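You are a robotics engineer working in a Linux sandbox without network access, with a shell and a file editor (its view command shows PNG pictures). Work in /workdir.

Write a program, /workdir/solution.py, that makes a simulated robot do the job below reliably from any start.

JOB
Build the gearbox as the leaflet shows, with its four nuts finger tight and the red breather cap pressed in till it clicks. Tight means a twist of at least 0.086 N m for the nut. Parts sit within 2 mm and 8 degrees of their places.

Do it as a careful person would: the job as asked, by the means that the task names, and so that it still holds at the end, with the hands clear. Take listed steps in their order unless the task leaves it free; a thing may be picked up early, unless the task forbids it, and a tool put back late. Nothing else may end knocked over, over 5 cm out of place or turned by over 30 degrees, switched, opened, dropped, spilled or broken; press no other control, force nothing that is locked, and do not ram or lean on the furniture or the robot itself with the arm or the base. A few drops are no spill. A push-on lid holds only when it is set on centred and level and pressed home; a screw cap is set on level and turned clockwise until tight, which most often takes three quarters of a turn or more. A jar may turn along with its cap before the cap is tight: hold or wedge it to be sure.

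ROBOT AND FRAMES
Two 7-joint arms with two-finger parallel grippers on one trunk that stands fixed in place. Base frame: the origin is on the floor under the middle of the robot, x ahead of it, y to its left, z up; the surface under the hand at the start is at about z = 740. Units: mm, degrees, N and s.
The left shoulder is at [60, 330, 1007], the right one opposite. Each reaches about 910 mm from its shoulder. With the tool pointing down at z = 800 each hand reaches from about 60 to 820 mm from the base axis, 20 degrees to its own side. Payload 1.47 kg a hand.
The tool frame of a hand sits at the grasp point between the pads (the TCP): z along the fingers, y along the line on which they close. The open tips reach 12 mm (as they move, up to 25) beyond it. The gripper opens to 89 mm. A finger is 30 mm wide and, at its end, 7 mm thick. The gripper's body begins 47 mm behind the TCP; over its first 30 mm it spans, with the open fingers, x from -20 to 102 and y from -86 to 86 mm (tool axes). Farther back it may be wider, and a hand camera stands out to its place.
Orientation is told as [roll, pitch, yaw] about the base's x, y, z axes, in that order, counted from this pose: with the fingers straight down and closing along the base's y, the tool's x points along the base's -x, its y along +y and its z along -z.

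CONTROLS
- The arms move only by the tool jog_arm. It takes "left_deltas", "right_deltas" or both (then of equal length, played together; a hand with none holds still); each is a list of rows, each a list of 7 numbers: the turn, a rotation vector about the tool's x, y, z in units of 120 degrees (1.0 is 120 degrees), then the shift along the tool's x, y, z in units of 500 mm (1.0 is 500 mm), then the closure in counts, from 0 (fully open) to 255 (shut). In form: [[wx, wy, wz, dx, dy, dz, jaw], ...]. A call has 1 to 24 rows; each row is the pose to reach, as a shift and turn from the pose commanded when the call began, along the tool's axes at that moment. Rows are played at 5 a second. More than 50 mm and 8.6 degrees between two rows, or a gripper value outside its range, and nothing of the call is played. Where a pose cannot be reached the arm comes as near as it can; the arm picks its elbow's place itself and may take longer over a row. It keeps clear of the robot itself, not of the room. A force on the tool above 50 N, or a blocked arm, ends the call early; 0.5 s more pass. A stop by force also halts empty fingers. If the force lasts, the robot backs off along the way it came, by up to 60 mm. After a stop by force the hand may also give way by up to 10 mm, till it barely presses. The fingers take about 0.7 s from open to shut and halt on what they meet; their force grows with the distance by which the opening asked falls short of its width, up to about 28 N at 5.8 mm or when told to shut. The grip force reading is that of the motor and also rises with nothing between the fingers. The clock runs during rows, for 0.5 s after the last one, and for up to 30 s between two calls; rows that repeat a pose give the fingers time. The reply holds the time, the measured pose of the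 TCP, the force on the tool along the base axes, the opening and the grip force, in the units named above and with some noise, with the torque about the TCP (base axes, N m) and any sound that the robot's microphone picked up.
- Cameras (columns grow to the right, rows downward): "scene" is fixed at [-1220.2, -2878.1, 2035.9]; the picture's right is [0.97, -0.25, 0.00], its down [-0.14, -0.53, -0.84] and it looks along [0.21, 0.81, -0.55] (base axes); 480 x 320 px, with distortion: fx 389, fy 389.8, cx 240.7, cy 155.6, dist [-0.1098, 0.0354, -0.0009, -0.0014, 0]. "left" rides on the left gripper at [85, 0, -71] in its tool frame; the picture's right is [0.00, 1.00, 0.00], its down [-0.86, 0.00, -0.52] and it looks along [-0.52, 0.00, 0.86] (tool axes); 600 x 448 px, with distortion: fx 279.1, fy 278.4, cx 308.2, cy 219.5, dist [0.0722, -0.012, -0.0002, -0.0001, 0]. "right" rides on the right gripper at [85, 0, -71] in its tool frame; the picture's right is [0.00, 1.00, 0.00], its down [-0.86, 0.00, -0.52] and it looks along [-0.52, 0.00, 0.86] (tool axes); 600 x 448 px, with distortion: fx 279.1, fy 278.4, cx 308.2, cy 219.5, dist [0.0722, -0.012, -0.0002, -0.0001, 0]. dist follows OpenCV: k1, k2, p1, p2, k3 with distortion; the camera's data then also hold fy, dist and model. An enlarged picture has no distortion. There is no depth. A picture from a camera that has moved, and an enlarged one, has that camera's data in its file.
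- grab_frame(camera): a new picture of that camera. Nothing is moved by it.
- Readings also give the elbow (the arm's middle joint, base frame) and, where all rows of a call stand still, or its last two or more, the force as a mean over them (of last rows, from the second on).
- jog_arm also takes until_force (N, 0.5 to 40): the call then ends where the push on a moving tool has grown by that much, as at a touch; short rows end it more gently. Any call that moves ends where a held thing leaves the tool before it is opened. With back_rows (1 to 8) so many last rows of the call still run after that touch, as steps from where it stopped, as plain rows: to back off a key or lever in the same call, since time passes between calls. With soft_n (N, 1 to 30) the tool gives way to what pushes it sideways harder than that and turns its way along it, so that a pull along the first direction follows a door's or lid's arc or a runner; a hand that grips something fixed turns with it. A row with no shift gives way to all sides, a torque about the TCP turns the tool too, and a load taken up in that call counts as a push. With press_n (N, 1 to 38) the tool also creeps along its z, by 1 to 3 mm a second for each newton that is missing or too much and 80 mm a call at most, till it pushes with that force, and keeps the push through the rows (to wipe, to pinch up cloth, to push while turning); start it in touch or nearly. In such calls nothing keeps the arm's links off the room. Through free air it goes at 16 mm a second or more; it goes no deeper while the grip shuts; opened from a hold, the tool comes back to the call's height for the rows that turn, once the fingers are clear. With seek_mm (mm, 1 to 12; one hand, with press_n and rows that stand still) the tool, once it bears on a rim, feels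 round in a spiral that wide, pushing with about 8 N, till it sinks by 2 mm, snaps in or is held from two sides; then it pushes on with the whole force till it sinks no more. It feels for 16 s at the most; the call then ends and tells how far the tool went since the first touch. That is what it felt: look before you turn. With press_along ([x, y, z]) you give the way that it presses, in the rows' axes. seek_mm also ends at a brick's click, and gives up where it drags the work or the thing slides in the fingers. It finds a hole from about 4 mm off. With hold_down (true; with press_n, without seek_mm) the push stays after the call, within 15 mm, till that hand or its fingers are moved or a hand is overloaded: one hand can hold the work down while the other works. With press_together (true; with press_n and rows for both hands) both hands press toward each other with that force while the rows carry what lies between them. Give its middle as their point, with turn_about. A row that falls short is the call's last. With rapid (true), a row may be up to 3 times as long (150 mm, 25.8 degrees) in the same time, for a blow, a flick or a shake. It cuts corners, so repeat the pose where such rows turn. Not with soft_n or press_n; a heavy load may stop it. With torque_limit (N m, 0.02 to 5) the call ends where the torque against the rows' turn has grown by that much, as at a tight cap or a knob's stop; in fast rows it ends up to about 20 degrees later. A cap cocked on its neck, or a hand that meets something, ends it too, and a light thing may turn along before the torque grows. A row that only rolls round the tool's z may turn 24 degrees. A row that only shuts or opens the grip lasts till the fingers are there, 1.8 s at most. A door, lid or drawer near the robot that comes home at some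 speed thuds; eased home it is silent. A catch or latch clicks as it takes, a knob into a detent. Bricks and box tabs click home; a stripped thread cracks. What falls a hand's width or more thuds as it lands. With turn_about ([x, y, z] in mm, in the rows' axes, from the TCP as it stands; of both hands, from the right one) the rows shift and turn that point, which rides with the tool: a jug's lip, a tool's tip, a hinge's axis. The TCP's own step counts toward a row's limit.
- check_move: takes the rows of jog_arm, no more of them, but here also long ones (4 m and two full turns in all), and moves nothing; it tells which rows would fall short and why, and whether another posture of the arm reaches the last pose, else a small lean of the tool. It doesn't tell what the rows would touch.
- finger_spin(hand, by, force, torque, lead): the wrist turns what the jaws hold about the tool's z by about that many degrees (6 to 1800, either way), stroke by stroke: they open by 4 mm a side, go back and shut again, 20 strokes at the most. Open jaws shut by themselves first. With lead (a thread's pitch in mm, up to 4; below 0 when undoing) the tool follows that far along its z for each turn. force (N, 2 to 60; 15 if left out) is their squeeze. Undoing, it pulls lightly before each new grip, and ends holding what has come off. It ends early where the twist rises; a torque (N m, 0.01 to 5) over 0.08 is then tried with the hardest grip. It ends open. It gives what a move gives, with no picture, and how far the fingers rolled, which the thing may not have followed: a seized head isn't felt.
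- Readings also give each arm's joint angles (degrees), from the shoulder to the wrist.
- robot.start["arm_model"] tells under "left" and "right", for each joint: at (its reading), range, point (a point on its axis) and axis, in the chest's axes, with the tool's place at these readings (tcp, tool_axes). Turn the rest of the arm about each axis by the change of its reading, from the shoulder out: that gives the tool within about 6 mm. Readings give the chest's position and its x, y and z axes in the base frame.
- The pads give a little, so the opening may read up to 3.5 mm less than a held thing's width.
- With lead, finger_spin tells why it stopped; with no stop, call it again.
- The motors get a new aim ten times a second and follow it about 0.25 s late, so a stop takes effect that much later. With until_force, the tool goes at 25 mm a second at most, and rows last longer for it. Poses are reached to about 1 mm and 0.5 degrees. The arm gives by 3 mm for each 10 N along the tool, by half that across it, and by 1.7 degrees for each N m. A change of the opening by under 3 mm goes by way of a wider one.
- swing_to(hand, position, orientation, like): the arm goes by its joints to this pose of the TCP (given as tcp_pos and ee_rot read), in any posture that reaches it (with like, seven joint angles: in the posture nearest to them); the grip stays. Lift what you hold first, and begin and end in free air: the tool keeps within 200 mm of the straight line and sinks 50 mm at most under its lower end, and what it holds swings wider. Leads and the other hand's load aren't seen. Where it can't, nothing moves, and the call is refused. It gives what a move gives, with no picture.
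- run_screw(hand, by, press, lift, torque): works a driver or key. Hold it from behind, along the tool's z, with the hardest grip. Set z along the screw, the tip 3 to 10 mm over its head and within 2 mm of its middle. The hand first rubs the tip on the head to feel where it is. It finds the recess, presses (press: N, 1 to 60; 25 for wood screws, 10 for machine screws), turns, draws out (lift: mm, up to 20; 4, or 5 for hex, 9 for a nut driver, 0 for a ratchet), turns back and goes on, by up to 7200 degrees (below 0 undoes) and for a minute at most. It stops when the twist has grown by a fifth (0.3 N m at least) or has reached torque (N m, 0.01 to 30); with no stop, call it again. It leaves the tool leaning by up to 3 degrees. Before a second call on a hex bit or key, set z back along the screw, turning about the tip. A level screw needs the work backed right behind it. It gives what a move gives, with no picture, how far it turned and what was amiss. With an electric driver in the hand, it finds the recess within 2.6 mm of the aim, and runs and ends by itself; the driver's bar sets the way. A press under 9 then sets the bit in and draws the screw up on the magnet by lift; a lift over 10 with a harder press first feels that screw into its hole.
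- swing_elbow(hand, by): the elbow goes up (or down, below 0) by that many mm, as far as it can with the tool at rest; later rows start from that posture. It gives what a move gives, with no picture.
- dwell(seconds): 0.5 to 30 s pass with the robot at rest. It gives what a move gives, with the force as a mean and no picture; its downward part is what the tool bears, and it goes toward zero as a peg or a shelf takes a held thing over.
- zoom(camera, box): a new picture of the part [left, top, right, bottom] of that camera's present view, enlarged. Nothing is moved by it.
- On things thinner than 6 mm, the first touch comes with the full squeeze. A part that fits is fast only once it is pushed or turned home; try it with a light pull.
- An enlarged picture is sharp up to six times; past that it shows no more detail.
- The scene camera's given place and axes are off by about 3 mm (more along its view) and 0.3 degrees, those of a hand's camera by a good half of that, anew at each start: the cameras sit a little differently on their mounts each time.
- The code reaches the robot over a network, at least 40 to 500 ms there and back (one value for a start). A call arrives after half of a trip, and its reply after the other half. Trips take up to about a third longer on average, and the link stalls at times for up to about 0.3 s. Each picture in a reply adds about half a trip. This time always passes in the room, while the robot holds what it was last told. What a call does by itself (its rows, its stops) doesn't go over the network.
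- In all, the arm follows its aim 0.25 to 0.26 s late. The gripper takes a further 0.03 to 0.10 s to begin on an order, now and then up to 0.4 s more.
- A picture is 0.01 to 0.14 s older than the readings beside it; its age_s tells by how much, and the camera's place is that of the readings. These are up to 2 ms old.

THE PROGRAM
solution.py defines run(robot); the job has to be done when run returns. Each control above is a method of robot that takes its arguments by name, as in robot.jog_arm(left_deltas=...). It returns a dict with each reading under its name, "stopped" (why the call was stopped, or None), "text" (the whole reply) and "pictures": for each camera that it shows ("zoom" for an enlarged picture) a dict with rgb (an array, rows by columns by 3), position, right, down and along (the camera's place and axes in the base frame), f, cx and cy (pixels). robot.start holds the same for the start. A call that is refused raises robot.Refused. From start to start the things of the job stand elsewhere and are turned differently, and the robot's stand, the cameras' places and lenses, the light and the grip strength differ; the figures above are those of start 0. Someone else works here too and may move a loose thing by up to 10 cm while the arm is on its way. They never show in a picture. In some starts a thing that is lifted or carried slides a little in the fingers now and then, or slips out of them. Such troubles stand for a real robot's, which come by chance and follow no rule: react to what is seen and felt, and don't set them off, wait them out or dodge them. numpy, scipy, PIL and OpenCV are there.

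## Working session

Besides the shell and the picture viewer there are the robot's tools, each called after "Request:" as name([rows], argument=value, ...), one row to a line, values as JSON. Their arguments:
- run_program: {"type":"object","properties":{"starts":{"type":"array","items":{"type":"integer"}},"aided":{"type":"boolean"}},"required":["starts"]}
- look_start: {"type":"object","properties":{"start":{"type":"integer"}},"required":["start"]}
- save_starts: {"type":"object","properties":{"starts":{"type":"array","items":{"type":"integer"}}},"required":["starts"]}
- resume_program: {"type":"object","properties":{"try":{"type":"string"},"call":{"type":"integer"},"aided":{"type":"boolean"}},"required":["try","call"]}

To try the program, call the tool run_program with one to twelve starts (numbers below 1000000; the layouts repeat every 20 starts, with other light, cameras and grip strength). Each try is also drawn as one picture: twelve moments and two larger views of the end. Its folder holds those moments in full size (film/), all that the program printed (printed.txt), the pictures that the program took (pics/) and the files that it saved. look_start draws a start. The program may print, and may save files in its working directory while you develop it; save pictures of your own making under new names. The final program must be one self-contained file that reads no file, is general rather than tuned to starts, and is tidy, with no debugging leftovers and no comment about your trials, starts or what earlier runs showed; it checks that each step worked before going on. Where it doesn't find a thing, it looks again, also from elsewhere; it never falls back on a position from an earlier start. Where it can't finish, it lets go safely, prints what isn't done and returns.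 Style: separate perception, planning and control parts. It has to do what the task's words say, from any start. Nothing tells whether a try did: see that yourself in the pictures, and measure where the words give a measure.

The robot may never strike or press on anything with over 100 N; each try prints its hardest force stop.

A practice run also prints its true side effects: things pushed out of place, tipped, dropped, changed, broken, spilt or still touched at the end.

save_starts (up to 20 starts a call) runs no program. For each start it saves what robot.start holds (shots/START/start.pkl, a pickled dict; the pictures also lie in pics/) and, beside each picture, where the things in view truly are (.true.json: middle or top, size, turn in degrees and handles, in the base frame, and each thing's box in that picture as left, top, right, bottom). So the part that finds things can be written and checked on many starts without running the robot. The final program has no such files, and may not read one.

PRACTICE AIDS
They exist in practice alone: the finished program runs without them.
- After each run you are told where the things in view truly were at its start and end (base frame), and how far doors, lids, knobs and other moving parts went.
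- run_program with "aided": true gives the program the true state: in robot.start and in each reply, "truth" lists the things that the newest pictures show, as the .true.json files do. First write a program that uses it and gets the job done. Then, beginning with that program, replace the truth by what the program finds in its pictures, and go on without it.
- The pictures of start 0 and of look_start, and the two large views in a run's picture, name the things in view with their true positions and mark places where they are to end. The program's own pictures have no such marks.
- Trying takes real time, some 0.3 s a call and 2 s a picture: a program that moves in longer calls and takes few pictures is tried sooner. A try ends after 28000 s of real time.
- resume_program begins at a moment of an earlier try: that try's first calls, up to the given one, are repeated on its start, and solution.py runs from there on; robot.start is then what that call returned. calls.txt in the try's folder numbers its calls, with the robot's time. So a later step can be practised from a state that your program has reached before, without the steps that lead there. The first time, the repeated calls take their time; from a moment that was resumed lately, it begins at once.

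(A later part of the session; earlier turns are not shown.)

```bash
cd /workdir; cat runs/007_start0/log.txt | tr -s ' ' | tr -d ',' | cut -d']' -f2-; echo; cat runs/007_start1/log.txt | tr -s ' '| tr -d ',' | cut -d']' -f2-
```

```text
 [29.5 -2.7 -4.8 131.9 -0.3 50.8 -65.0] [95.5 -316.1 1302.6]
 [ 0.1 0.5 0.9 0. -0.1 -0.1] [29.6 -2.8 -4.8 131.7 -0.3 51.0 -65.0]
 [ 0.1 0.4 0.9 0. -0.1 -0.2] [29.6 -2.8 -4.8 131.7 -0.3 51.0 -65.0]
 [ 0.1 0.4 0.9 0. -0.1 0.2] [29.6 -2.8 -4.8 131.7 -0.3 51.0 -65.5]
 [ 0.1 0.4 0.9 0. -0.1 0.1] [29.6 -2.8 -4.8 131.7 -0.3 51.0 -65.5]
 [ 0. 0.1 -0.1 0. -0.1 0. ] [29.6 -2.7 -4.8 131.8 -0.3 50.8 -65.5]
 [ 0.1 0.1 0. 0. -0.1 -0.1] [29.6 -2.7 -4.8 131.8 -0.3 50.8 -65.5]
 [ 0.1 0.1 0. 0. -0.1 -0.2] [29.6 -2.7 -4.8 131.8 -0.3 50.8 -65.5]
 [ 0.1 0.2 1.1 0. -0.1 0.2] [29.6 -2.8 -4.8 131.7 -0.3 51.0 -66.0]
 [ 0. 0.2 1. 0. -0.1 0.1] [29.6 -2.8 -4.8 131.7 -0.3 51.0 -66.0]
 [ 0.1 0.2 1. 0. -0.1 0. ] [29.6 -2.8 -4.8 131.7 -0.3 51.0 -66.0]
 [ 0. 0.2 1. 0. -0.1 0.1] [29.6 -2.8 -4.8 131.7 -0.3 51.0 -66.0]
 [ 0.1 0.2 1. 0. -0.1 0.2] [29.6 -2.8 -4.8 131.7 -0.3 51.0 -66.0]
 [ 0.1 0.2 1. 0. -0.1 0.3] [29.6 -2.8 -4.8 131.7 -0.3 51.0 -66.0]
 [ 0.1 0.2 1. 0. -0.1 -0.1] [29.6 -2.8 -4.8 131.7 -0.3 51.0 -65.5]
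 [ 0. 0.3 -0.2 0. -0.1 0. ] [29.6 -2.7 -4.8 131.8 -0.3 50.8 -65.5]
 [ 0.1 0.3 -0.1 0. -0.1 0.1] [29.6 -2.7 -4.8 131.8 -0.3 50.8 -65.5]
 [ 0.1 0.3 -0.1 0. -0.1 0.2] [29.6 -2.7 -4.8 131.8 -0.3 50.8 -65.5]
 [ 0.1 0.3 -0.1 0. -0.1 0.3] [29.6 -2.7 -4.8 131.8 -0.3 50.8 -65.5]
 [ 0.1 0.3 -0.1 0. -0.1 -0.2] [29.5 -2.7 -4.8 131.8 -0.3 50.8 -65.0]
 [ 0.1 0.3 -0.1 0. -0.1 -0. ] [29.6 -2.7 -4.8 131.8 -0.3 50.8 -65.0]
 [-0.2 0.3 -0.1 0. -0.1 -0. ] [29.6 -2.7 -4.8 131.8 -0.3 50.8 -65.0]
 [-0.5 0.3 -0.1 0. -0.1 -0. ] [29.6 -2.7 -4.8 131.8 -0.3 50.8 -65.0]
 [ 0.2 -0.1 0. 0. -0.1 -0. ] [29.5 -2.5 -4.8 131.6 -0.3 50.8 -65.1]
 [-0.2 -0.1 0. 0. -0.1 0. ] [29.5 -2.5 -4.8 131.6 -0.3 50.8 -65.1]
 [-0.4 -0.2 1.2 0. -0.1 -0. ] [29.5 -2.6 -4.8 131.6 -0.3 51.0 -65.1]
 [-0.4 -0.2 -0.1 -0.1 -0.1 -0. ] [29.5 -2.5 -4.8 131.6 -0.3 50.8 -65.1]
 [ 0.2 0.5 0. -0.1 -0.1 -0. ] [29.5 -2.3 -4.8 131.3 -0.2 50.9 -65.1]
 [-0.1 0.5 0.1 0. -0.1 -0. ] [29.5 -2.3 -4.8 131.3 -0.2 50.9 -65.1]
 [ 0.4 -0.6 1.1 0. -0.1 -0. ] [29.4 -2.4 -4.9 131.2 -0.2 51.0 -65.3]
 [ 0.1 -0.6 1. 0. -0.1 -0. ] [29.4 -2.4 -4.9 131.2 -0.2 51.0 -65.3]
 [ 0.5 -0.7 0.1 -0.1 -0.1 -0. ] [29.4 -2.3 -4.9 131.3 -0.2 50.9 -65.3]
 [ 0.8 -0.7 0.2 0. -0.1 -0. ] [29.4 -2.3 -4.9 131.3 -0.2 50.9 -65.3]
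 [ 0.1 0.8 -0.2 0. -0.1 -0. ] [29.5 -2.3 -4.8 131.4 -0.2 50.9 -65.1]
 [ 0.5 0.8 -0.2 0. -0.1 -0. ] [29.5 -2.3 -4.8 131.3 -0.2 50.9 -65.1]
 [ 0.8 0.8 -0.2 0. -0.1 -0. ] [29.5 -2.3 -4.8 131.3 -0.2 50.9 -65.1]
 [ 0.6 0.7 0.2 0. -0.1 -0. ] [29.5 -2.4 -4.7 131.4 -0.2 50.9 -65.1]
 [ 0.9 0.7 0.3 0. -0.1 -0. ] [29.5 -2.4 -4.7 131.4 -0.2 50.9 -65.1]
 [ 0.2 0.9 0.5 0. -0.1 -0. ] [29.5 -2.6 -4.7 131.6 -0.3 50.9 -65.0]
 [ 0.5 0.9 0.5 0. -0.1 -0. ] [29.5 -2.6 -4.7 131.6 -0.3 50.9 -65.0]
 [ 0.9 0.9 0.5 0. -0.1 0. ] [29.5 -2.6 -4.7 131.6 -0.3 50.9 -65.0]
 [-0.3 0. 0.3 0. -0.1 -0. ] [29.5 -2.8 -4.7 131.9 -0.3 50.9 -65.0]
 [-0.3 -0.2 1.2 0. -0.1 -0. ] [29.5 -2.9 -4.7 131.8 -0.3 51.1 -65.0]
 [-0.4 -0.2 0.8 0. -0.1 -0. ] [29.5 -2.9 -4.7 131.8 -0.3 51.1 -65.0]
 [-0.4 -0.2 0.5 0. -0.1 -0. ] [29.5 -2.9 -4.7 131.8 -0.3 51.1 -65.0]
 [-0.4 -0.2 0.2 0. -0.1 -0. ] [29.5 -2.9 -4.7 131.8 -0.3 51.1 -65.0]
 [-0.3 0. 0.9 0. -0.1 -0. ] [29.5 -3.0 -4.7 131.7 -0.3 51.2 -65.0]
 [-0.4 -0.1 0.5 0. -0.1 -0. ] [29.5 -3.0 -4.7 131.7 -0.3 51.2 -65.0]
 [-0.4 -0.1 0.2 0. -0.1 -0. ] [29.5 -3.0 -4.7 131.7 -0.3 51.2 -65.0]
 [-0.4 -0.1 -0.1 0. -0.1 -0. ] [29.5 -3.0 -4.7 131.7 -0.3 51.2 -65.0]
 [ 0. 1.4 0.6 0. -0.1 -0. ] [29.5 -3.0 -4.6 131.5 -0.3 51.4 -64.8]
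 [-0.3 -0.1 0.8 0. -0.1 -0.1] [29.5 -3.1 -4.7 131.6 -0.3 51.4 -65.0]
 [-0.3 0. 1.1 0. -0.1 -0. ] [29.5 -3.1 -4.7 131.6 -0.3 51.4 -65.0]
 [ 0. 1.2 0.6 0. -0.1 -0. ] [29.5 -2.9 -4.6 131.5 -0.3 51.3 -64.9]
 [-0.2 -0.2 1. 0. -0.1 -0. ] [29.5 -3.0 -4.7 131.7 -0.3 51.2 -65.0]
 [-0.4 0. 0. 0. -0.1 -0. ] [29.5 -2.9 -4.7 131.8 -0.3 51.1 -65.0]
 [-0.3 0. 0.4 0. -0.1 -0. ] [29.5 -2.9 -4.7 131.8 -0.3 51.1 -65.0]
 [-0.3 0. 0.7 0. -0.1 -0. ] [29.5 -2.9 -4.7 131.8 -0.3 51.1 -65.0]
 [-0.3 0. 1. 0. -0.1 -0. ] [29.5 -2.9 -4.7 131.8 -0.3 51.1 -65.0]
 [-0.2 0. 0.2 -0.1 -0.1 -0. ] [29.5 -2.8 -4.7 131.8 -0.3 50.9 -65.0]
 [-0.1 0. 0.6 0. -0.1 0. ] [29.5 -2.8 -4.7 131.8 -0.3 50.9 -65.0]

 [28.4 -2.6 -3.6 131.6 -0.5 51.1 -64.8] [96.0 -314.9 1300.9]
 [-0.7 0.1 -0.5 0.1 0. 0.1] [28.5 -2.7 -3.6 131.8 -0.5 51.0 -64.9]
 [-0.7 0.2 0.4 0.1 0. 0.1] [28.4 -2.8 -3.5 131.8 -0.5 51.1 -64.9]
 [-0.4 1.2 0.2 0.1 0. 0.1] [28.4 -2.7 -3.4 131.7 -0.5 51.0 -64.8]
 [0.1 1.3 0.6 0.1 0. 0.1] [28.3 -2.6 -3.3 131.5 -0.5 51.1 -64.9]
 [0.2 1.1 0.5 0.1 0. 0.1] [28.2 -2.6 -3.3 131.5 -0.5 51.2 -64.9]
 [0.2 1.1 0.6 0.1 0. 0.1] [28.2 -2.6 -3.3 131.5 -0.5 51.2 -64.9]
 [0.2 1.1 0.6 0.1 0. 0.1] [28.2 -2.6 -3.3 131.5 -0.5 51.2 -64.9]
 [0.2 1.1 0.6 0.1 0. 0.1] [28.2 -2.6 -3.3 131.5 -0.5 51.2 -64.9]
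 [0.2 1.1 0.6 0.1 0. 0.1] [28.2 -2.6 -3.3 131.5 -0.5 51.2 -64.9]
 [-0.4 0.1 0.8 0.1 0. 0.1] [28.1 -2.7 -3.3 131.6 -0.5 51.2 -65.0]
 [-0.7 1.1 0.5 0. 0. 0.1] [28.1 -2.7 -3.1 131.6 -0.5 51.1 -64.8]
 [-0.3 0.8 -0.2 0. 0. 0.1] [28.0 -2.7 -3.1 131.7 -0.5 51.0 -64.9]
 [ 0.6 -0.3 -0.4 0. 0. 0.1] [27.9 -2.5 -3.1 131.6 -0.5 51.0 -65.1]
 [-0.5 0.7 0.2 0.1 0. 0.1] [27.9 -2.7 -2.9 131.7 -0.5 51.0 -64.9]
 [-0.3 0.6 0.5 0. 0. 0.1] [27.8 -2.4 -2.9 131.9 -0.5 50.5 -64.9]
 [-0.7 0.6 -0.4 0. 0. 0.1] [27.8 -1.9 -2.9 132.4 -0.4 49.6 -64.9]
 [-0.2 0.6 0.1 0. 0. 0.1] [27.8 -1.5 -2.9 132.6 -0.4 49.0 -65.0]
 [0.2 0.8 0.1 0.1 0. 0.1] [27.8 -1.0 -2.9 132.8 -0.4 48.3 -65.0]
 [-0.7 0.7 0.6 0.1 0. 0.1] [27.8 -0.8 -2.9 133.2 -0.4 47.7 -65.0]
 [-1. 0.4 0.4 0.1 0. 0.1] [27.7 -0.5 -2.9 133.6 -0.4 46.9 -65.0]
 [0.3 0.6 0.4 0.1 0. 0.1] [27.7 0.1 -2.9 133.6 -0.3 46.3 -65.1]
 [0. 0.3 0. 0. 0. 0.1] [27.7 0.6 -2.8 133.9 -0.3 45.6 -65.1]
 [-0.1 0.4 0.1 0.1 0. 0.1] [27.7 1.0 -2.8 134.2 -0.3 44.8 -65.1]
 [-0.1 0.5 0.2 0. 0. 0.1] [27.6 1.4 -2.8 134.4 -0.2 44.3 -65.1]
 [0.3 0.5 0.7 0. 0. 0.1] [27.6 1.9 -2.8 134.6 -0.2 43.6 -65.1]
 [0.2 0.8 0.9 0.1 0. 0.1] [27.6 2.3 -2.8 134.8 -0.2 42.9 -65.1]
 [-0.4 0.5 0.1 0.1 0. 0.1] [27.6 2.8 -2.7 135.1 -0.2 42.1 -65.1]
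 [-0.4 0.7 0.3 0.1 0. 0.1] [27.6 3.2 -2.7 135.4 -0.1 41.5 -65.2]
 [-0.8 0.4 -0.4 0. 0. 0.1] [27.5 3.7 -2.7 135.6 -0.1 40.7 -65.2]
 [-0.7 0.1 0.5 0. 0. 0.1] [27.5 4.2 -2.6 135.8 -0.1 40.1 -65.2]
 [ 0.4 0.2 0.5 -0.1 0.2 0. ] [27.3 4.3 -2.6 135.6 0.4 40.2 -65.6]
 [-0.6 -0.5 0.1 0. 0.1 -0. ] [27.2 4.2 -2.5 135.9 0.1 40.1 -65.3]
 [-0.7 0.2 -0.2 0.1 0.2 0.1] [27.2 4.2 -2.4 135.9 0.2 39.9 -65.5]
 [-0.3 0.7 0.2 -0.1 0. 0.1] [27.1 4.4 -2.2 135.5 0.1 40.3 -65.3]
 [-1.1 0.4 0. 0.1 0.1 -0.1] [27.0 4.1 -2.1 136.0 0.1 39.8 -65.1]
```

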